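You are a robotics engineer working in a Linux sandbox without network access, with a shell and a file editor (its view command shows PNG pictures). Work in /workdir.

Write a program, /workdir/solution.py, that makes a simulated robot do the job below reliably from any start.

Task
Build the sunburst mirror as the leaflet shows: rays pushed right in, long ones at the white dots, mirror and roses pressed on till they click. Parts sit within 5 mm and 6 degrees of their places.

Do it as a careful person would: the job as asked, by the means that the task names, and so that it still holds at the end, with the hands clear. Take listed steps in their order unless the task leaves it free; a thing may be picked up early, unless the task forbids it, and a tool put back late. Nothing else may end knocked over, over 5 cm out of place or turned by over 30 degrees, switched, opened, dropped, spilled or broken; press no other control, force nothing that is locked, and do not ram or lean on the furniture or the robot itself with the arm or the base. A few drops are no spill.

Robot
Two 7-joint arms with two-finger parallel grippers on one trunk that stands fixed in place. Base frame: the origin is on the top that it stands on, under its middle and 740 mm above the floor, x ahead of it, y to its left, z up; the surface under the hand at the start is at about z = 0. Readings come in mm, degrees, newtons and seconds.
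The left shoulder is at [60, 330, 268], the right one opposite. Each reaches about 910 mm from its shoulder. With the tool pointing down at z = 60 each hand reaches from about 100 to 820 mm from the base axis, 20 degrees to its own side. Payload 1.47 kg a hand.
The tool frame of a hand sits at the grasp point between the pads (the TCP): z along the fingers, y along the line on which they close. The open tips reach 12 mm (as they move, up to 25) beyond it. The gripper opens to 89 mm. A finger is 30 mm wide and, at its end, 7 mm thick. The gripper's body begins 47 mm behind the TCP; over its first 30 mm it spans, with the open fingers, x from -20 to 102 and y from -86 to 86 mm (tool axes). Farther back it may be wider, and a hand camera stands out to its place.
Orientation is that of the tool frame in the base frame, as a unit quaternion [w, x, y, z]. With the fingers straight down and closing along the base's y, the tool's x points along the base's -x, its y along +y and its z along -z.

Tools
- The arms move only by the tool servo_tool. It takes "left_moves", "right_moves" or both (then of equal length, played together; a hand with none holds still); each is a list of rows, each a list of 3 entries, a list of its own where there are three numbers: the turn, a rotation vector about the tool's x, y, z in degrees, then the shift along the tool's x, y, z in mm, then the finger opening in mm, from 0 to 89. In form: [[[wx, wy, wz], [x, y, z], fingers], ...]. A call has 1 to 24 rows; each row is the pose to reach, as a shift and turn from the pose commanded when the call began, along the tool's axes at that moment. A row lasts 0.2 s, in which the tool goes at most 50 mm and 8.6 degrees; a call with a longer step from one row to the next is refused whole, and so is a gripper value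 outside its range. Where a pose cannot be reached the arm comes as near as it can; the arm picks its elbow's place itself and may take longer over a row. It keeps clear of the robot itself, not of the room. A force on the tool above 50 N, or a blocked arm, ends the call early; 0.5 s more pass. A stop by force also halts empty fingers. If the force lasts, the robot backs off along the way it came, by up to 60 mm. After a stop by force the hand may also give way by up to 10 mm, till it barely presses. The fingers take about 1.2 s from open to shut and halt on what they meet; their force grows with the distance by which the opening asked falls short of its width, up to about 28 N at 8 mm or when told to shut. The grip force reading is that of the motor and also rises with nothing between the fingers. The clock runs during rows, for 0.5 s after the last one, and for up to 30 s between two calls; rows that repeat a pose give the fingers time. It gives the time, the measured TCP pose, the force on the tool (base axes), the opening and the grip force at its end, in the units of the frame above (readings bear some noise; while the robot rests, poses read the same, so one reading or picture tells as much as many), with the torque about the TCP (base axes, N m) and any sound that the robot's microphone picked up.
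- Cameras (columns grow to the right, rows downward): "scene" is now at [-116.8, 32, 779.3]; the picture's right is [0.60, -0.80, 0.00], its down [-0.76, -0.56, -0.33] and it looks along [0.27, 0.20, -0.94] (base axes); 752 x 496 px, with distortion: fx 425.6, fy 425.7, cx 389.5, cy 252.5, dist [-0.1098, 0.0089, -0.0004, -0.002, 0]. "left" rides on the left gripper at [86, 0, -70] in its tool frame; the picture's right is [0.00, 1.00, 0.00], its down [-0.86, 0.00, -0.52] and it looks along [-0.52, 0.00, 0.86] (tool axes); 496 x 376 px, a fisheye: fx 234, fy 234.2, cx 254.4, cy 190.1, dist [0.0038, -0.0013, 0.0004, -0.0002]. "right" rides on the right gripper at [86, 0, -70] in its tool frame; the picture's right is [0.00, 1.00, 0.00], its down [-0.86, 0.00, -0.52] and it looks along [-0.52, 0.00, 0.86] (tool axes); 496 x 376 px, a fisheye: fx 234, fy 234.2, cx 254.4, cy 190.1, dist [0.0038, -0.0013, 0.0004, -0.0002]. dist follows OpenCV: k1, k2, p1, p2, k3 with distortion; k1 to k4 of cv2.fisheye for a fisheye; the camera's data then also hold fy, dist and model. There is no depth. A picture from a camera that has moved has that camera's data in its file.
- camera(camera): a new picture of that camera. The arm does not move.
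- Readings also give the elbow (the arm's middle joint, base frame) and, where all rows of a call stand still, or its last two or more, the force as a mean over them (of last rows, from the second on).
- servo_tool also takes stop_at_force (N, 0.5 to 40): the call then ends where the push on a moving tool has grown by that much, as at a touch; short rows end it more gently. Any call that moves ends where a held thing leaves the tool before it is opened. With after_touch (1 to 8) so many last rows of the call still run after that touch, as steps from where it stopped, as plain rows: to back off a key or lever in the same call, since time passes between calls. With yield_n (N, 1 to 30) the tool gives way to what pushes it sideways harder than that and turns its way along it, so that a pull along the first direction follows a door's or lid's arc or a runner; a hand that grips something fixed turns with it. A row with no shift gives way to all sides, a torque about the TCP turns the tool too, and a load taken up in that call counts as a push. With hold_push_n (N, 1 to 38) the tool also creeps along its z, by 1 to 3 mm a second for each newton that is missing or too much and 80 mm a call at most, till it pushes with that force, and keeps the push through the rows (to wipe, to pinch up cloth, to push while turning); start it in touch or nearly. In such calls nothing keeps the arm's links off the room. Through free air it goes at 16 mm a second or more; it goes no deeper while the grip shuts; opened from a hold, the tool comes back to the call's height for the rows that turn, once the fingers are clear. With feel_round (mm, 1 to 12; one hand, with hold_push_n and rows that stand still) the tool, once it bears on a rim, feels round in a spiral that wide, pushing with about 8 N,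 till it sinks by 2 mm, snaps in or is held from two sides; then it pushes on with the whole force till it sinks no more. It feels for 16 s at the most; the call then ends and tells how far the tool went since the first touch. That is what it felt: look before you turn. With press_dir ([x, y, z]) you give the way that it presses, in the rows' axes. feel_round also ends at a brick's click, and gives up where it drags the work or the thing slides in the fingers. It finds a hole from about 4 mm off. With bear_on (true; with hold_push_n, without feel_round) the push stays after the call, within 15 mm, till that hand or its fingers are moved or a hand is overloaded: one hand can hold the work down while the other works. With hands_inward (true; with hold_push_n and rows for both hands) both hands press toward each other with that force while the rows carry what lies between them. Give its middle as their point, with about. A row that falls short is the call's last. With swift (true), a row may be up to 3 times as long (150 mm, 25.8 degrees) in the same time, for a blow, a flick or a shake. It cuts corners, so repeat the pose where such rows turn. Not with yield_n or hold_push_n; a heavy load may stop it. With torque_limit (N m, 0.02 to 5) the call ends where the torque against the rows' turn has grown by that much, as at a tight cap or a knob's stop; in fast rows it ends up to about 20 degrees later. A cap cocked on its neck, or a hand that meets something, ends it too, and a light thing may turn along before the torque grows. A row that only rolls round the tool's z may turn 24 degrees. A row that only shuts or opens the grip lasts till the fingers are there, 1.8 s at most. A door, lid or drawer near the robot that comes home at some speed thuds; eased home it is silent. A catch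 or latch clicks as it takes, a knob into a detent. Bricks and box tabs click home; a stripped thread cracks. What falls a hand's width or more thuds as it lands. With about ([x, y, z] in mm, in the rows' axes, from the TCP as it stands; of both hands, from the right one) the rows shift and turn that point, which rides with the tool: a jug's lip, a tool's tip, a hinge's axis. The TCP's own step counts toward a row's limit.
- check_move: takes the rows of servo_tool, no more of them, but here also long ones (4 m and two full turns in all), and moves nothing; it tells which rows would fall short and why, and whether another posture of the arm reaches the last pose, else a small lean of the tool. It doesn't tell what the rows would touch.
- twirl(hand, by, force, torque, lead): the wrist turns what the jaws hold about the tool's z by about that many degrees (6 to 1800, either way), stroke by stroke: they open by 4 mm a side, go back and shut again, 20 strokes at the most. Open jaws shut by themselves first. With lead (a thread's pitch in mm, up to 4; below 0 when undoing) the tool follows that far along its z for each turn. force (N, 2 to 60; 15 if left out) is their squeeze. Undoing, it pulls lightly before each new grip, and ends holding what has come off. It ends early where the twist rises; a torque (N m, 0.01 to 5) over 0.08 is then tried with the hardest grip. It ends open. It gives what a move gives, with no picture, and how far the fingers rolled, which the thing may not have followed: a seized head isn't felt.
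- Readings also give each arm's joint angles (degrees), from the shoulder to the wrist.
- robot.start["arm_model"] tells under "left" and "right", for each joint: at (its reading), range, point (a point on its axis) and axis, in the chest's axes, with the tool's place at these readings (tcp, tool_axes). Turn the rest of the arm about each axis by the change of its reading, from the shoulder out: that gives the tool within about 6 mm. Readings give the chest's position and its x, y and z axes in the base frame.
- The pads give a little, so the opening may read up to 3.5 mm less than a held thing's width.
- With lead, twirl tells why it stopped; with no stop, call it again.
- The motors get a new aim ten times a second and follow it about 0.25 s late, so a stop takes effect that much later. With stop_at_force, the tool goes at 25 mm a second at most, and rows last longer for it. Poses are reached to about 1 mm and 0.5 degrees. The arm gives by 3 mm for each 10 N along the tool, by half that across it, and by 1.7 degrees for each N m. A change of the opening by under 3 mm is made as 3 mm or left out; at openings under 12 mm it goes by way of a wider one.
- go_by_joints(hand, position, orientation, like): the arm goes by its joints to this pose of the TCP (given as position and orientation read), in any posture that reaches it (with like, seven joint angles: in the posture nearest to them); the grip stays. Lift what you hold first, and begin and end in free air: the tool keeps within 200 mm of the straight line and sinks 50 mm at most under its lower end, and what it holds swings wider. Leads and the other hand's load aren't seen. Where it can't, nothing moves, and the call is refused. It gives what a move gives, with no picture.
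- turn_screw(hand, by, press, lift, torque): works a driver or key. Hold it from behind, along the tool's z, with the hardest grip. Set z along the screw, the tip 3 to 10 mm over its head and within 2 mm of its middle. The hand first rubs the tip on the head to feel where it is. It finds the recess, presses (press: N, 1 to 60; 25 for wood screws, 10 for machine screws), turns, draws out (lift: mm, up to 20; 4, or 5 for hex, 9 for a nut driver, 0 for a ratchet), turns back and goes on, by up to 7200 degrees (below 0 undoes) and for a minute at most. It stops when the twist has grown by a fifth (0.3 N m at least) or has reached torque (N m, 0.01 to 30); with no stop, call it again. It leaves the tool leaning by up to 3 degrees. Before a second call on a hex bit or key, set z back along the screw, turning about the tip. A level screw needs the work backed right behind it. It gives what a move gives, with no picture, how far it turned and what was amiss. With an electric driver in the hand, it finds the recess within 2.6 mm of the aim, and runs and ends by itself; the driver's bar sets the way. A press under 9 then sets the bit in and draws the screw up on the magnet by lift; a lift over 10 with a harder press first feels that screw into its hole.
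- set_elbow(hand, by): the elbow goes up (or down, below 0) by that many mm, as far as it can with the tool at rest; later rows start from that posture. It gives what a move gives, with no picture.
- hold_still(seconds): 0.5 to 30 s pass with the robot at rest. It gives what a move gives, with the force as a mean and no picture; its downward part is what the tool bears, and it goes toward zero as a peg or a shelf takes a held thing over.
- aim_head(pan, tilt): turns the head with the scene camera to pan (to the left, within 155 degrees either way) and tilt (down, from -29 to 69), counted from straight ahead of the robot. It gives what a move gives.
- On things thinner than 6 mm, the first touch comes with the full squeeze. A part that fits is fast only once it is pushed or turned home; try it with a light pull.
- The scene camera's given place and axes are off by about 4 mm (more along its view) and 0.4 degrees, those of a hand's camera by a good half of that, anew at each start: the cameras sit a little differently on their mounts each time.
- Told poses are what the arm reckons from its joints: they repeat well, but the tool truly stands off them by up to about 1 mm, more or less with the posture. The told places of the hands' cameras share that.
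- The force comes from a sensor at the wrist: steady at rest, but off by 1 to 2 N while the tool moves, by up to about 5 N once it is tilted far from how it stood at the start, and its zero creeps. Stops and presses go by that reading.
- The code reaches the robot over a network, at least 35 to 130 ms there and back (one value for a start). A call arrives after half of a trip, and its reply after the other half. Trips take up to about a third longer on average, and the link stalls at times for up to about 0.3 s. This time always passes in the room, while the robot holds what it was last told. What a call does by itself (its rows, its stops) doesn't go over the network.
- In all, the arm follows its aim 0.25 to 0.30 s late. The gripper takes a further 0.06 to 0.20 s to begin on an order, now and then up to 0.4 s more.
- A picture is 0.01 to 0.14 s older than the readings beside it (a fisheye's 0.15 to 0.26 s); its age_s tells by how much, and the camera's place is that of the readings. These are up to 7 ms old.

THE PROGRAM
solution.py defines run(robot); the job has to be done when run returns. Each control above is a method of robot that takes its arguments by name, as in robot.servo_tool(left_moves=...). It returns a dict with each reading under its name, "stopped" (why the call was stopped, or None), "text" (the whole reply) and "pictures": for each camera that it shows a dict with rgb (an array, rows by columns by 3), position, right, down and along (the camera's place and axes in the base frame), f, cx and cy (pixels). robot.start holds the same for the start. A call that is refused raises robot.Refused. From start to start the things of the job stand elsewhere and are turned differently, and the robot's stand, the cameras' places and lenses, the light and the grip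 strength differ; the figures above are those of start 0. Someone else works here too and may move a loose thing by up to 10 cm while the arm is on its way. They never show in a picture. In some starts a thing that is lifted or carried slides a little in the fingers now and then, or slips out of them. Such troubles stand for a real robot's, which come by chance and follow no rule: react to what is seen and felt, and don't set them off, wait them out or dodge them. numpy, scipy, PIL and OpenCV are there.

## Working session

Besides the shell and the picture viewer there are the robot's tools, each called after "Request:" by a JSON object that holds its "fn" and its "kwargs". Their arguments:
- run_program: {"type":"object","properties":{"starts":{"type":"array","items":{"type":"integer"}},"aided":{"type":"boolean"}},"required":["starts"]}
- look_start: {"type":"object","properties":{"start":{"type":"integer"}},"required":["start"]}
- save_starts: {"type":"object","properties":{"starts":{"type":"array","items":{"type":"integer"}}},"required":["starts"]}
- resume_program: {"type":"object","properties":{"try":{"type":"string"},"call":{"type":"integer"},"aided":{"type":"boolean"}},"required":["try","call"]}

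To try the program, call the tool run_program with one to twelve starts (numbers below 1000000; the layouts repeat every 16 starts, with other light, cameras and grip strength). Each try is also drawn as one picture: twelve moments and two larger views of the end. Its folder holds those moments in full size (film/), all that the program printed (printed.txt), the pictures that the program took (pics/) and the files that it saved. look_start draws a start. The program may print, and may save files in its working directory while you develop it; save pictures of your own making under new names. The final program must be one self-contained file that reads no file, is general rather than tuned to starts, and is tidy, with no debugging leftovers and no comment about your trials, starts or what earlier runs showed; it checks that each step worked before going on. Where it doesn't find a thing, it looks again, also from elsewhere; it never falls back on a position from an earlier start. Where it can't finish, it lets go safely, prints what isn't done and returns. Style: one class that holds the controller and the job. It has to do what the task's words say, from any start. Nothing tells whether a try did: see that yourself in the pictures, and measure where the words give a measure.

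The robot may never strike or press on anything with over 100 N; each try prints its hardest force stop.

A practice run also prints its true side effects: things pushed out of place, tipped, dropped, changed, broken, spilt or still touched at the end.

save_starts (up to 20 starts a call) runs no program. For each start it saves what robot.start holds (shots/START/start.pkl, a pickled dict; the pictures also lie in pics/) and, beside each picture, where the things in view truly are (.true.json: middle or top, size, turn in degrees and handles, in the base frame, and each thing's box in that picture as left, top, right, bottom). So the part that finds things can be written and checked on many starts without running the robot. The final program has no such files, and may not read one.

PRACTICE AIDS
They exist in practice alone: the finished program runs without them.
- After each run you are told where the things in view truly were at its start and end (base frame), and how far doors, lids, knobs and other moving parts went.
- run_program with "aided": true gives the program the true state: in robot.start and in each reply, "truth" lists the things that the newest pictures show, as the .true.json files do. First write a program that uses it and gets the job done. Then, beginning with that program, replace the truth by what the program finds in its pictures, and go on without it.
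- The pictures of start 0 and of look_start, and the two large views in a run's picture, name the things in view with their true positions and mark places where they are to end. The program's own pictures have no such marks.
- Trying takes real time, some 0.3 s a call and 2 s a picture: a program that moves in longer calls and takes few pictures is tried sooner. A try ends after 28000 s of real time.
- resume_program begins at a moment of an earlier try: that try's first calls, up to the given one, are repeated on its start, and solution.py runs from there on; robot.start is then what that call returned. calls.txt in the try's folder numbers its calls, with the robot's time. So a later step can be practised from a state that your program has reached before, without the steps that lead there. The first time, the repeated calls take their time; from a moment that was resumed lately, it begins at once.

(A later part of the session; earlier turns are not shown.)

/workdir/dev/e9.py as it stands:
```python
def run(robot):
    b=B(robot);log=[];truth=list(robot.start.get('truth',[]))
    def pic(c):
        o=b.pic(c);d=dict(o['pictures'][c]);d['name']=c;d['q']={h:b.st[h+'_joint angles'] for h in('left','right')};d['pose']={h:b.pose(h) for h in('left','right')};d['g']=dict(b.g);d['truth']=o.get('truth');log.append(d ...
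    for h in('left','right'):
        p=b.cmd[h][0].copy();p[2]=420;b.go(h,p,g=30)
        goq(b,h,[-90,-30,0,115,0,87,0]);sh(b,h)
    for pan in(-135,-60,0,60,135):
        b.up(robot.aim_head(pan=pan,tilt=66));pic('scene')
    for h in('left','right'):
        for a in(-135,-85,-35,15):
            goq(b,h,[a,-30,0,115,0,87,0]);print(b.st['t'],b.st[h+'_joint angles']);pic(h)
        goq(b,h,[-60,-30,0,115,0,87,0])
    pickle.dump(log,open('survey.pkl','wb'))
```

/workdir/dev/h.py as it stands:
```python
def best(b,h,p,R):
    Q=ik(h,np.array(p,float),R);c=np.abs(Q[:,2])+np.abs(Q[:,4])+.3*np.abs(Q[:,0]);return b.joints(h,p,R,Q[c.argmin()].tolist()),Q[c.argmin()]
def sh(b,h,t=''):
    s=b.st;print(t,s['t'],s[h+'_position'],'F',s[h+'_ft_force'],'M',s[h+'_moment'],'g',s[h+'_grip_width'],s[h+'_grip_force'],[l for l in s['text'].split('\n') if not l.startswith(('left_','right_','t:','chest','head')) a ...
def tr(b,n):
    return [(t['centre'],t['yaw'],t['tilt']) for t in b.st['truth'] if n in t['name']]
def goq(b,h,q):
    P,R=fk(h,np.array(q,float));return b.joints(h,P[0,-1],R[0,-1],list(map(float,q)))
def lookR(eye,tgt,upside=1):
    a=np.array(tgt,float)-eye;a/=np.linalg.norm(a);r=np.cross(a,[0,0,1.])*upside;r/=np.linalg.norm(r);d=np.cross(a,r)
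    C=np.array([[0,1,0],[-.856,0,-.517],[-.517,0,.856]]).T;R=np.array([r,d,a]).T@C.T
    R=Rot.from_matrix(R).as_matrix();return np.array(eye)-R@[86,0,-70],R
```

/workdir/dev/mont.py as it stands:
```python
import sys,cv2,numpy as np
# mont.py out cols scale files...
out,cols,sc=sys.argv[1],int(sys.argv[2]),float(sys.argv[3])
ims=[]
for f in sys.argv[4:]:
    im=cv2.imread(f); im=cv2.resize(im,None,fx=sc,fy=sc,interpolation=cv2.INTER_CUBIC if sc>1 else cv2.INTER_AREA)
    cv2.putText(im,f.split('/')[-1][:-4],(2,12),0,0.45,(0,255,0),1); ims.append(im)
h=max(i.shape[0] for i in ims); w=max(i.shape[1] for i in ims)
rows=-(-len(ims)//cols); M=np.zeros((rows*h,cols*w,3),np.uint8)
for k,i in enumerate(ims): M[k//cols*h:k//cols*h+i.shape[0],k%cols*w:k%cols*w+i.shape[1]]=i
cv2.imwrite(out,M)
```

Request:
{"fn": "run_program", "kwargs": {"starts": [0,1,2,3,4,5,6,7], "aided": true}}

```text
start 0: the program ran to its end; ended at 47 s after 32 calls; force stops 0; side effects: none; picture: runs/010_start0/film.png
truly, at the start (base frame, mm): sunburst hub middle [214.0, 144.0, 16.0], turned 109.0 degrees; long rosebud ray middle [-37.0, 500.0, 18.0], turned 83.0 degrees; long rosebud ray middle [3.0, 495.0, 18.0], turned 83.0 degrees; long rosebud ray middle [42.0, 490.0, 18.0], turned 83.0 degrees; long rosebud ray middle [82.0, 485.0, 18.0], turned 83.0 degrees; long rosebud ray middle [122.0, 479.0, 18.0], turned 83.0 degrees; long rosebud ray middle [161.0, 474.0, 18.0], turned 83.0 degrees; short pearl ray middle [-26.0, -134.0, 18.0], turned -94.0 degrees; short pearl ray middle [14.0, -137.0, 18.0], turned -94.0 degrees; short pearl ray middle [54.0, -140.0, 18.0], turned -94.0 degrees; short pearl ray middle [94.0, -142.0, 18.0], turned -94.0 degrees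; short pearl ray middle [134.0, -145.0, 18.0], turned -94.0 degrees; short pearl ray middle [173.0, -148.0, 18.0], turned -94.0 degrees; round gilt mirror middle [326.0, 4.0, 6.0], turned -79.0 degrees; pink paper rose middle [174.0, 307.0, 15.0], turned 54.0 degrees; pink paper rose middle [252.0, 427.0, 15.0], turned -115.0 degrees
truly, at the end (base frame, mm): sunburst hub middle [214.0, 144.0, 16.0], turned 109.0 degrees; long rosebud ray middle [-37.0, 500.0, 18.0], turned 83.0 degrees; long rosebud ray middle [3.0, 495.0, 18.0], turned 83.0 degrees; long rosebud ray middle [42.0, 490.0, 18.0], turned 83.0 degrees; long rosebud ray middle [82.0, 485.0, 18.0], turned 83.0 degrees; long rosebud ray middle [122.0, 479.0, 18.0], turned 83.0 degrees; long rosebud ray middle [161.0, 474.0, 18.0], turned 83.0 degrees; short pearl ray middle [-26.0, -134.0, 18.0], turned -94.0 degrees; short pearl ray middle [14.0, -137.0, 18.0], turned -94.0 degrees; short pearl ray middle [54.0, -140.0, 18.0], turned -94.0 degrees; short pearl ray middle [94.0, -142.0, 18.0], turned -94.0 degrees; short pearl ray middle [134.0, -145.0, 18.0], turned -94.0 degrees; short pearl ray middle [173.0, -148.0, 18.0], turned -94.0 degrees; round gilt mirror middle [326.0, 4.0, 6.0], turned -79.0 degrees; pink paper rose middle [174.0, 307.0, 15.0], turned 54.0 degrees; pink paper rose middle [252.0, 427.0, 15.0], turned -115.0 degrees
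 4.1 [59.7, 672.8, 420.9] F [-0.2, -0.2, 0.2] M [0.02, -0.03, -0.01] g 30.4 0.1 []
 9.3 [59.9, -672.2, 421.0] F [0.3, 0.4, -0.4] M [-0.07, 0.05, 0.0] g 29.4 0.0 []
23.1 [-130.2, -30.0, -3.1, 115.0, -1.9, 87.1, 2.0]
25.8 [-82.3, -29.9, -2.0, 114.9, -0.9, 87.0, 1.0]
27.9 [-35.8, -30.0, 0.5, 115.0, 0.3, 87.2, -0.3]
30.7 [14.4, -30.1, 0.3, 115.1, 0.3, 87.0, -0.5]
36.5 [-130.5, -30.2, -2.9, 115.3, -1.8, 86.7, 1.9]
39.2 [-82.1, -30.2, -2.0, 115.3, -1.2, 86.7, 1.0]
41.1 [-35.6, -30.1, 0.6, 115.0, 0.0, 87.2, 0.0]
44.0 [14.3, -30.2, 0.3, 115.3, 0.4, 86.8, -0.4]

start 1: the program ran to its end; ended at 41 s after 32 calls; force stops 0; side effects: none; picture: runs/010_start1/film.png
truly, at the start (base frame, mm): sunburst hub middle [228.0, -376.0, 16.0], turned 30.0 degrees; long rosebud ray middle [297.0, -581.0, 18.0], turned -80.0 degrees; long rosebud ray middle [258.0, -588.0, 18.0], turned -80.0 degrees; long rosebud ray middle [218.0, -595.0, 18.0], turned -80.0 degrees; long rosebud ray middle [179.0, -602.0, 18.0], turned -80.0 degrees; long rosebud ray middle [140.0, -609.0, 18.0], turned -80.0 degrees; long rosebud ray middle [100.0, -616.0, 18.0], turned -80.0 degrees; short pearl ray middle [304.0, 106.0, 18.0], turned 115.0 degrees; short pearl ray middle [268.0, 89.0, 18.0], turned 115.0 degrees; short pearl ray middle [232.0, 72.0, 18.0], turned 115.0 degrees; short pearl ray middle [196.0, 55.0, 18.0], turned 115.0 degrees; short pearl ray middle [160.0, 38.0, 18.0], turned 115.0 degrees; short pearl ray middle [124.0, 21.0, 18.0], turned 115.0 degrees; round gilt mirror middle [89.0, -169.0, 6.0], turned -143.0 degrees; pink paper rose middle [-17.0, -418.0, 15.0], turned -33.0 degrees; pink paper rose middle [19.0, -527.0, 15.0], turned -3.0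 degrees
truly, at the end (base frame, mm): sunburst hub middle [228.0, -376.0, 16.0], turned 30.0 degrees; long rosebud ray middle [297.0, -581.0, 18.0], turned -80.0 degrees; long rosebud ray middle [258.0, -588.0, 18.0], turned -80.0 degrees; long rosebud ray middle [218.0, -595.0, 18.0], turned -80.0 degrees; long rosebud ray middle [179.0, -602.0, 18.0], turned -80.0 degrees; long rosebud ray middle [140.0, -609.0, 18.0], turned -80.0 degrees; long rosebud ray middle [100.0, -616.0, 18.0], turned -80.0 degrees; short pearl ray middle [304.0, 106.0, 18.0], turned 115.0 degrees; short pearl ray middle [268.0, 89.0, 18.0], turned 115.0 degrees; short pearl ray middle [232.0, 72.0, 18.0], turned 115.0 degrees; short pearl ray middle [196.0, 55.0, 18.0], turned 115.0 degrees; short pearl ray middle [160.0, 38.0, 18.0], turned 115.0 degrees; short pearl ray middle [124.0, 21.0, 18.0], turned 115.0 degrees; round gilt mirror middle [89.0, -169.0, 6.0], turned -143.0 degrees; pink paper rose middle [19.0, -527.0, 15.0], turned -3.0 degrees; pink paper rose middle [-131.0, -55.0, 15.0], turned -7.0 degrees
 4.9 [59.7, 673.2, 421.4] F [-0.2, 0.7, -0.3] M [-0.09, -0.03, 0.0] g 29.7 0.0 []
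 8.8 [59.9, -673.2, 421.3] F [-0.5, 0.2, -0.1] M [-0.03, -0.08, 0.0] g 30.5 0.1 []
20.4 [-130.4, -30.0, -3.1, 114.9, -1.8, 87.1, 1.8]
23.0 [-82.1, -30.0, -2.0, 115.1, -0.9, 87.0, 1.0]
24.8 [-35.7, -29.9, 0.6, 114.9, 0.2, 87.2, -0.3]
26.6 [14.3, -30.3, 0.5, 115.2, 0.3, 87.0, -0.2]
31.4 [-130.2, -30.1, -3.3, 115.1, -1.9, 86.9, 1.8]
33.2 [-82.1, -29.9, -1.8, 114.9, -0.9, 87.1, 1.1]
35.8 [-35.5, -30.0, 0.3, 114.9, 0.2, 87.1, -0.3]
37.7 [14.3, -30.4, 0.5, 115.3, 0.3, 86.9, -0.2]

start 2: the program ran to its end; ended at 43 s after 32 calls; force stops 0; side effects: none; picture: runs/010_start2/film.png
truly, at the start (base frame, mm): sunburst hub middle [6.0, -155.0, 16.0], turned 25.0 degrees; long rosebud ray middle [25.0, 150.0, 18.0], turned 84.0 degrees; long rosebud ray middle [64.0, 146.0, 18.0], turned 84.0 degrees; long rosebud ray middle [104.0, 142.0, 18.0], turned 84.0 degrees; long rosebud ray middle [144.0, 138.0, 18.0], turned 84.0 degrees; long rosebud ray middle [184.0, 134.0, 18.0], turned 84.0 degrees; long rosebud ray middle [224.0, 130.0, 18.0], turned 84.0 degrees; short pearl ray middle [15.0, -472.0, 18.0], turned -119.0 degrees; short pearl ray middle [50.0, -491.0, 18.0], turned -119.0 degrees; short pearl ray middle [86.0, -511.0, 18.0], turned -119.0 degrees; short pearl ray middle [121.0, -530.0, 18.0], turned -119.0 degrees; short pearl ray middle [156.0, -549.0, 18.0], turned -119.0 degrees; short pearl ray middle [191.0, -568.0, 18.0], turned -119.0 degrees; round gilt mirror middle [185.0, -262.0, 6.0], turned 41.0 degrees; pink paper rose middle [279.0, -169.0, 15.0], turned -82.0 degrees; pink paper rose middle [265.0, -33.0, 15.0], turned 70.0 degrees
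truly, at the end (base frame, mm): sunburst hub middle [6.0, -155.0, 16.0], turned 25.0 degrees; long rosebud ray middle [25.0, 150.0, 18.0], turned 84.0 degrees; long rosebud ray middle [64.0, 146.0, 18.0], turned 84.0 degrees; long rosebud ray middle [104.0, 142.0, 18.0], turned 84.0 degrees; long rosebud ray middle [144.0, 138.0, 18.0], turned 84.0 degrees; long rosebud ray middle [184.0, 134.0, 18.0], turned 84.0 degrees; long rosebud ray middle [224.0, 130.0, 18.0], turned 84.0 degrees; short pearl ray middle [15.0, -472.0, 18.0], turned -119.0 degrees; short pearl ray middle [50.0, -491.0, 18.0], turned -119.0 degrees; short pearl ray middle [86.0, -511.0, 18.0], turned -119.0 degrees; short pearl ray middle [121.0, -530.0, 18.0], turned -119.0 degrees; short pearl ray middle [156.0, -549.0, 18.0], turned -119.0 degrees; short pearl ray middle [191.0, -568.0, 18.0], turned -119.0 degrees; round gilt mirror middle [185.0, -262.0, 6.0], turned 41.0 degrees; pink paper rose middle [279.0, -169.0, 15.0], turned -82.0 degrees; pink paper rose middle [265.0, -33.0, 15.0], turned 70.0 degrees
 4.7 [59.7, 673.1, 420.8] F [0.1, -0.1, 0.1] M [0.0, 0.01, -0.01] g 30.4 0.1 []
 8.6 [59.5, -672.9, 420.8] F [0.2, -0.3, -0.3] M [0.04, 0.04, -0.01] g 30.0 0.0 []
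21.3 [-130.4, -29.9, -2.9, 114.9, -1.6, 87.1, 2.0]
23.9 [-82.4, -29.9, -1.8, 114.9, -0.9, 87.1, 0.9]
26.5 [-35.9, -30.0, 0.6, 115.1, 0.2, 87.0, -0.3]
28.5 [14.3, -30.2, 0.5, 115.3, 0.3, 86.7, -0.2]
33.4 [-130.4, -30.1, -3.1, 115.1, -1.7, 86.9, 1.8]
36.0 [-82.2, -30.0, -2.0, 115.0, -1.0, 87.0, 0.9]
37.8 [-35.7, -29.9, 0.6, 114.9, 0.1, 87.2, -0.2]
40.5 [14.4, -30.1, 0.4, 115.1, 0.2, 86.9, -0.2]

start 3: the program ran to its end; ended at 44 s after 32 calls; force stops 0; side effects: none; picture: runs/010_start3/film.png
truly, at the start (base frame, mm): sunburst hub middle [245.0, -122.0, 16.0], turned -167.0 degrees; long rosebud ray middle [-19.0, 165.0, 18.0], turned 95.0 degrees; long rosebud ray middle [21.0, 169.0, 18.0], turned 95.0 degrees; long rosebud ray middle [61.0, 172.0, 18.0], turned 95.0 degrees; long rosebud ray middle [101.0, 175.0, 18.0], turned 95.0 degrees; long rosebud ray middle [141.0, 179.0, 18.0], turned 95.0 degrees; long rosebud ray middle [181.0, 182.0, 18.0], turned 95.0 degrees; short pearl ray middle [-51.0, -548.0, 18.0], turned -85.0 degrees; short pearl ray middle [-11.0, -545.0, 18.0], turned -85.0 degrees; short pearl ray middle [29.0, -541.0, 18.0], turned -85.0 degrees; short pearl ray middle [69.0, -538.0, 18.0], turned -85.0 degrees; short pearl ray middle [109.0, -534.0, 18.0], turned -85.0 degrees; short pearl ray middle [148.0, -531.0, 18.0], turned -85.0 degrees; round gilt mirror middle [231.0, -359.0, 6.0], turned 73.0 degrees; pink paper rose middle [237.0, 53.0, 15.0], turned -105.0 degrees; pink paper rose middle [282.0, 129.0, 15.0], turned -170.0 degrees
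truly, at the end (base frame, mm): sunburst hub middle [245.0, -122.0, 16.0], turned -167.0 degrees; long rosebud ray middle [-19.0, 165.0, 18.0], turned 95.0 degrees; long rosebud ray middle [21.0, 169.0, 18.0], turned 95.0 degrees; long rosebud ray middle [61.0, 172.0, 18.0], turned 95.0 degrees; long rosebud ray middle [101.0, 175.0, 18.0], turned 95.0 degrees; long rosebud ray middle [141.0, 179.0, 18.0], turned 95.0 degrees; long rosebud ray middle [181.0, 182.0, 18.0], turned 95.0 degrees; short pearl ray middle [-51.0, -548.0, 18.0], turned -85.0 degrees; short pearl ray middle [-11.0, -545.0, 18.0], turned -85.0 degrees; short pearl ray middle [29.0, -541.0, 18.0], turned -85.0 degrees; short pearl ray middle [69.0, -538.0, 18.0], turned -85.0 degrees; short pearl ray middle [109.0, -534.0, 18.0], turned -85.0 degrees; short pearl ray middle [148.0, -531.0, 18.0], turned -85.0 degrees; round gilt mirror middle [231.0, -359.0, 6.0], turned 73.0 degrees; pink paper rose middle [237.0, 53.0, 15.0], turned -105.0 degrees; pink paper rose middle [282.0, 129.0, 15.0], turned -170.0 degrees
 4.7 [59.9, 673.2, 420.9] F [0.0, -0.1, -0.3] M [0.01, 0.0, -0.01] g 30.5 0.1 []
 8.6 [59.8, -673.0, 421.0] F [0.0, 0.0, 0.6] M [0.01, 0.0, -0.01] g 29.7 0.1 []
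22.1 [-130.3, -30.0, -3.0, 114.9, -1.9, 87.2, 1.6]
24.1 [-82.4, -29.8, -1.6, 114.9, -1.0, 87.0, 1.2]
26.9 [-35.5, -30.2, 0.3, 115.2, 0.1, 86.8, 0.0]
28.8 [14.3, -30.1, 0.5, 115.1, 0.3, 87.0, -0.3]
34.4 [-130.2, -30.2, -3.1, 115.3, -1.8, 86.7, 2.1]
37.1 [-82.2, -29.8, -1.9, 114.9, -1.1, 86.9, 1.1]
39.0 [-35.3, -30.2, 0.4, 115.2, -0.1, 86.8, -0.1]
41.0 [14.6, -30.1, 0.4, 115.1, 0.1, 87.1, -0.1]

start 4: the program ran to its end; ended at 43 s after 32 calls; force stops 0; side effects: none; picture: runs/010_start4/film.png
truly, at the start (base frame, mm): sunburst hub middle [221.0, 135.0, 16.0], turned -96.0 degrees; long rosebud ray middle [331.0, -55.0, 18.0], turned -82.0 degrees; long rosebud ray middle [291.0, -61.0, 18.0], turned -82.0 degrees; long rosebud ray middle [252.0, -67.0, 18.0], turned -82.0 degrees; long rosebud ray middle [212.0, -73.0, 18.0], turned -82.0 degrees; long rosebud ray middle [172.0, -79.0, 18.0], turned -82.0 degrees; long rosebud ray middle [133.0, -85.0, 18.0], turned -82.0 degrees; short pearl ray middle [315.0, 648.0, 18.0], turned 82.0 degrees; short pearl ray middle [276.0, 653.0, 18.0], turned 82.0 degrees; short pearl ray middle [236.0, 659.0, 18.0], turned 82.0 degrees; short pearl ray middle [196.0, 665.0, 18.0], turned 82.0 degrees; short pearl ray middle [157.0, 670.0, 18.0], turned 82.0 degrees; short pearl ray middle [117.0, 676.0, 18.0], turned 82.0 degrees; round gilt mirror middle [42.0, 455.0, 6.0], turned -167.0 degrees; pink paper rose middle [-18.0, 171.0, 15.0], turned -172.0 degrees; pink paper rose middle [36.0, 83.0, 15.0], turned 166.0 degrees
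truly, at the end (base frame, mm): sunburst hub middle [221.0, 135.0, 16.0], turned -96.0 degrees; long rosebud ray middle [331.0, -55.0, 18.0], turned -82.0 degrees; long rosebud ray middle [291.0, -61.0, 18.0], turned -82.0 degrees; long rosebud ray middle [252.0, -67.0, 18.0], turned -82.0 degrees; long rosebud ray middle [212.0, -73.0, 18.0], turned -82.0 degrees; long rosebud ray middle [172.0, -79.0, 18.0], turned -82.0 degrees; long rosebud ray middle [133.0, -85.0, 18.0], turned -82.0 degrees; short pearl ray middle [315.0, 648.0, 18.0], turned 82.0 degrees; short pearl ray middle [276.0, 653.0, 18.0], turned 82.0 degrees; short pearl ray middle [236.0, 659.0, 18.0], turned 82.0 degrees; short pearl ray middle [196.0, 665.0, 18.0], turned 82.0 degrees; short pearl ray middle [157.0, 670.0, 18.0], turned 82.0 degrees; short pearl ray middle [117.0, 676.0, 18.0], turned 82.0 degrees; round gilt mirror middle [42.0, 455.0, 6.0], turned -167.0 degrees; pink paper rose middle [-18.0, 171.0, 15.0], turned -172.0 degrees; pink paper rose middle [36.0, 83.0, 15.0], turned 166.0 degrees
 3.5 [60.2, 673.6, 420.8] F [0.2, -0.2, 0.1] M [0.03, 0.02, 0.01] g 30.4 0.0 []
 8.1 [59.1, -672.8, 420.6] F [0.0, -0.3, 0.1] M [0.04, 0.0, -0.01] g 30.0 0.1 []
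21.4 [-130.4, -30.1, -2.9, 115.1, -1.8, 87.0, 1.9]
23.9 [-82.2, -30.1, -2.0, 115.1, -1.2, 86.9, 1.1]
25.7 [-35.9, -29.9, 0.6, 114.8, 0.2, 87.3, -0.3]
28.3 [14.6, -29.9, 0.2, 114.9, 0.1, 87.2, -0.3]
33.6 [-130.3, -30.1, -2.9, 115.0, -1.8, 87.1, 2.0]
35.4 [-82.3, -29.8, -1.6, 114.9, -1.0, 86.9, 1.0]
37.1 [-35.3, -29.9, 0.3, 114.9, 0.0, 86.9, -0.2]
39.7 [14.2, -30.0, 0.6, 115.0, 0.3, 87.0, -0.2]

start 5: the program ran to its end; ended at 42 s after 32 calls; force stops 0; side effects: none; picture: runs/010_start5/film.png
truly, at the start (base frame, mm): sunburst hub middle [229.0, -131.0, 16.0], turned 159.0 degrees; long rosebud ray middle [9.0, 152.0, 18.0], turned 98.0 degrees; long rosebud ray middle [49.0, 158.0, 18.0], turned 98.0 degrees; long rosebud ray middle [89.0, 163.0, 18.0], turned 98.0 degrees; long rosebud ray middle [128.0, 169.0, 18.0], turned 98.0 degrees; long rosebud ray middle [168.0, 174.0, 18.0], turned 98.0 degrees; long rosebud ray middle [207.0, 180.0, 18.0], turned 98.0 degrees; short pearl ray middle [-38.0, -476.0, 18.0], turned -80.0 degrees; short pearl ray middle [2.0, -469.0, 18.0], turned -80.0 degrees; short pearl ray middle [41.0, -462.0, 18.0], turned -80.0 degrees; short pearl ray middle [81.0, -456.0, 18.0], turned -80.0 degrees; short pearl ray middle [120.0, -449.0, 18.0], turned -80.0 degrees; short pearl ray middle [159.0, -442.0, 18.0], turned -80.0 degrees; round gilt mirror middle [281.0, -265.0, 6.0], turned -6.0 degrees; pink paper rose middle [243.0, 40.0, 15.0], turned 114.0 degrees; pink paper rose middle [357.0, 130.0, 15.0], turned 125.0 degrees
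truly, at the end (base frame, mm): sunburst hub middle [229.0, -131.0, 16.0], turned 159.0 degrees; long rosebud ray middle [9.0, 152.0, 18.0], turned 98.0 degrees; long rosebud ray middle [49.0, 158.0, 18.0], turned 98.0 degrees; long rosebud ray middle [89.0, 163.0, 18.0], turned 98.0 degrees; long rosebud ray middle [128.0, 169.0, 18.0], turned 98.0 degrees; long rosebud ray middle [168.0, 174.0, 18.0], turned 98.0 degrees; long rosebud ray middle [207.0, 180.0, 18.0], turned 98.0 degrees; short pearl ray middle [-38.0, -476.0, 18.0], turned -80.0 degrees; short pearl ray middle [2.0, -469.0, 18.0], turned -80.0 degrees; short pearl ray middle [41.0, -462.0, 18.0], turned -80.0 degrees; short pearl ray middle [81.0, -456.0, 18.0], turned -80.0 degrees; short pearl ray middle [120.0, -449.0, 18.0], turned -80.0 degrees; short pearl ray middle [159.0, -442.0, 18.0], turned -80.0 degrees; round gilt mirror middle [281.0, -265.0, 6.0], turned -6.0 degrees; pink paper rose middle [243.0, 40.0, 15.0], turned 114.0 degrees; pink paper rose middle [357.0, 130.0, 15.0], turned 125.0 degrees
 5.2 [59.8, 673.1, 421.1] F [0.0, -0.1, 0.2] M [0.02, 0.0, 0.0] g 30.4 0.0 []
 9.2 [60.3, -673.3, 421.4] F [0.3, -0.1, -0.1] M [0.02, 0.03, 0.0] g 30.0 0.0 []
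21.7 [-130.1, -29.9, -3.1, 114.8, -1.8, 87.2, 1.8]
24.2 [-82.4, -30.0, -2.0, 115.0, -0.9, 87.1, 0.8]
26.0 [-35.9, -30.0, 0.8, 114.9, 0.2, 87.2, -0.2]
27.9 [14.6, -30.3, 0.4, 115.3, 0.2, 86.9, 0.0]
33.3 [-130.2, -30.3, -3.0, 115.3, -1.9, 86.8, 2.1]
35.1 [-82.0, -30.1, -1.7, 115.1, -1.3, 86.8, 1.5]
37.6 [-35.6, -30.1, 0.3, 115.2, 0.1, 86.9, -0.2]
39.4 [14.5, -30.2, 0.3, 115.3, 0.2, 86.8, -0.2]

start 6: the program ran to its end; ended at 43 s after 32 calls; force stops 0; side effects: none; picture: runs/010_start6/film.png
truly, at the start (base frame, mm): sunburst hub middle [208.0, 239.0, 16.0], turned -115.0 degrees; long rosebud ray middle [337.0, 1.0, 18.0], turned -75.0 degrees; long rosebud ray middle [299.0, -9.0, 18.0], turned -75.0 degrees; long rosebud ray middle [260.0, -20.0, 18.0], turned -75.0 degrees; long rosebud ray middle [221.0, -30.0, 18.0], turned -75.0 degrees; long rosebud ray middle [183.0, -41.0, 18.0], turned -75.0 degrees; long rosebud ray middle [144.0, -51.0, 18.0], turned -75.0 degrees; short pearl ray middle [284.0, 607.0, 18.0], turned 83.0 degrees; short pearl ray middle [244.0, 613.0, 18.0], turned 83.0 degrees; short pearl ray middle [204.0, 618.0, 18.0], turned 83.0 degrees; short pearl ray middle [165.0, 623.0, 18.0], turned 83.0 degrees; short pearl ray middle [125.0, 628.0, 18.0], turned 83.0 degrees; short pearl ray middle [85.0, 633.0, 18.0], turned 83.0 degrees; round gilt mirror middle [42.0, 444.0, 6.0], turned -87.0 degrees; pink paper rose middle [-37.0, 205.0, 15.0], turned -13.0 degrees; pink paper rose middle [28.0, 100.0, 15.0], turned 173.0 degrees
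truly, at the end (base frame, mm): sunburst hub middle [208.0, 239.0, 16.0], turned -115.0 degrees; long rosebud ray middle [337.0, 1.0, 18.0], turned -75.0 degrees; long rosebud ray middle [299.0, -9.0, 18.0], turned -75.0 degrees; long rosebud ray middle [260.0, -20.0, 18.0], turned -75.0 degrees; long rosebud ray middle [221.0, -30.0, 18.0], turned -75.0 degrees; long rosebud ray middle [183.0, -41.0, 18.0], turned -75.0 degrees; long rosebud ray middle [144.0, -51.0, 18.0], turned -75.0 degrees; short pearl ray middle [284.0, 607.0, 18.0], turned 83.0 degrees; short pearl ray middle [244.0, 613.0, 18.0], turned 83.0 degrees; short pearl ray middle [204.0, 618.0, 18.0], turned 83.0 degrees; short pearl ray middle [165.0, 623.0, 18.0], turned 83.0 degrees; short pearl ray middle [125.0, 628.0, 18.0], turned 83.0 degrees; short pearl ray middle [85.0, 633.0, 18.0], turned 83.0 degrees; round gilt mirror middle [42.0, 444.0, 6.0], turned -87.0 degrees; pink paper rose middle [-37.0, 205.0, 15.0], turned -13.0 degrees; pink paper rose middle [28.0, 100.0, 15.0], turned 173.0 degrees
 4.1 [59.9, 673.1, 421.5] F [-1.2, 0.1, 0.3] M [-0.03, -0.16, -0.03] g 29.6 0.0 []
 8.9 [59.6, -673.5, 421.2] F [0.0, -0.2, 0.1] M [0.02, 0.01, -0.01] g 29.6 0.1 []
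21.1 [-130.2, -30.2, -3.3, 115.2, -1.8, 86.8, 1.7]
23.7 [-82.2, -30.0, -2.0, 115.1, -1.0, 87.0, 1.1]
25.4 [-35.6, -30.2, 0.5, 115.2, 0.0, 87.0, -0.3]
27.2 [14.3, -30.4, 0.7, 115.3, 0.2, 86.9, -0.3]
32.7 [-130.1, -30.1, -3.2, 115.1, -1.9, 87.0, 1.9]
35.2 [-82.3, -30.0, -2.0, 115.0, -1.0, 87.0, 0.8]
37.1 [-35.8, -29.9, 0.6, 115.0, 0.2, 87.2, -0.2]
39.8 [14.1, -29.8, 0.5, 114.8, 0.3, 87.3, -0.3]

start 7: the program ran to its end; ended at 39 s after 32 calls; force stops 0; side effects: none; picture: runs/010_start7/film.png
truly, at the start (base frame, mm): sunburst hub middle [230.0, -306.0, 16.0], turned -172.0 degrees; long rosebud ray middle [331.0, -520.0, 18.0], turned -75.0 degrees; long rosebud ray middle [292.0, -531.0, 18.0], turned -75.0 degrees; long rosebud ray middle [253.0, -541.0, 18.0], turned -75.0 degrees; long rosebud ray middle [215.0, -552.0, 18.0], turned -75.0 degrees; long rosebud ray middle [176.0, -562.0, 18.0], turned -75.0 degrees; long rosebud ray middle [137.0, -572.0, 18.0], turned -75.0 degrees; short pearl ray middle [386.0, 42.0, 18.0], turned 105.0 degrees; short pearl ray middle [348.0, 32.0, 18.0], turned 105.0 degrees; short pearl ray middle [309.0, 21.0, 18.0], turned 105.0 degrees; short pearl ray middle [270.0, 11.0, 18.0], turned 105.0 degrees; short pearl ray middle [232.0, 1.0, 18.0], turned 105.0 degrees; short pearl ray middle [155.0, -18.0, 9.0], turned -167.0 degrees; round gilt mirror middle [14.0, -141.0, 6.0], turned -27.0 degrees; pink paper rose middle [-19.0, -416.0, 15.0], turned 60.0 degrees; pink paper rose middle [55.0, -576.0, 15.0], turned 128.0 degrees
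truly, at the end (base frame, mm): sunburst hub middle [230.0, -306.0, 16.0], turned -172.0 degrees; long rosebud ray middle [331.0, -520.0, 18.0], turned -75.0 degrees; long rosebud ray middle [292.0, -531.0, 18.0], turned -75.0 degrees; long rosebud ray middle [253.0, -541.0, 18.0], turned -75.0 degrees; long rosebud ray middle [215.0, -552.0, 18.0], turned -75.0 degrees; long rosebud ray middle [176.0, -562.0, 18.0], turned -75.0 degrees; long rosebud ray middle [137.0, -572.0, 18.0], turned -75.0 degrees; short pearl ray middle [386.0, 42.0, 18.0], turned 105.0 degrees; short pearl ray middle [348.0, 32.0, 18.0], turned 105.0 degrees; short pearl ray middle [309.0, 21.0, 18.0], turned 105.0 degrees; short pearl ray middle [270.0, 11.0, 18.0], turned 105.0 degrees; short pearl ray middle [232.0, 1.0, 18.0], turned 105.0 degrees; short pearl ray middle [155.0, -18.0, 9.0], turned -167.0 degrees; round gilt mirror middle [14.0, -141.0, 6.0], turned -27.0 degrees; pink paper rose middle [55.0, -576.0, 15.0], turned 128.0 degrees; pink paper rose middle [97.0, 97.0, 15.0], turned -27.0 degrees
 4.8 [59.3, 672.8, 420.7] F [0.2, 0.0, 0.3] M [-0.01, 0.03, -0.01] g 30.0 0.3 []
 8.7 [60.3, -673.0, 420.4] F [0.0, 0.2, 0.2] M [-0.02, 0.01, 0.0] g 29.6 0.1 []
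20.3 [-130.3, -30.3, -3.3, 115.2, -1.8, 86.8, 1.7]
22.1 [-82.4, -30.1, -1.7, 115.1, -1.0, 86.9, 1.0]
24.6 [-35.5, -29.9, 0.3, 114.9, 0.1, 87.2, -0.2]
26.5 [14.2, -29.9, 0.6, 115.0, 0.2, 87.2, -0.2]
31.1 [-130.7, -30.3, -3.2, 115.3, -1.6, 86.8, 1.5]
32.9 [-87.9, -30.0, 2.0, 115.0, 1.2, 87.1, -1.0]
34.9 [-35.4, -29.9, 0.3, 114.9, 0.1, 87.0, -0.1]
36.7 [14.6, -30.0, 0.3, 115.0, 0.2, 86.9, 0.0]
```

```bash
cd /workdir && sed -i "s/;sh(b,h)//; s/print(b.st\['t'\],b.st\[h+'_joint angles'\]);//" dev/e9.py; cat dev/base.py dev/kin.py dev/h.py dev/e9.py > solution.py; python dev/mont.py pics/m1.png 4 0.8 runs/010_start0/pics/0{0[1-9],1,2,3}*_{left,right}.png 2>&1 | tail -1; ls runs/010_start0/pics | head -50 | tr '\n' ' '
```

```text
000_left.json 000_left.png 000_right.json 000_right.png 000_scene.json 000_scene.png 008_scene.json 008_scene.png 010_scene.json 010_scene.png 012_scene.json 012_scene.png 014_scene.json 014_scene.png 016_scene.json 016_scene.png 018_left.json 018_left.png 021_left.json 021_left.png 023_left.json 023_left.png 025_left.json 025_left.png 030_right.json 030_right.png 032_right.json 032_right.png 034_right.json 034_right.png 037_right.json 037_right.png 
```

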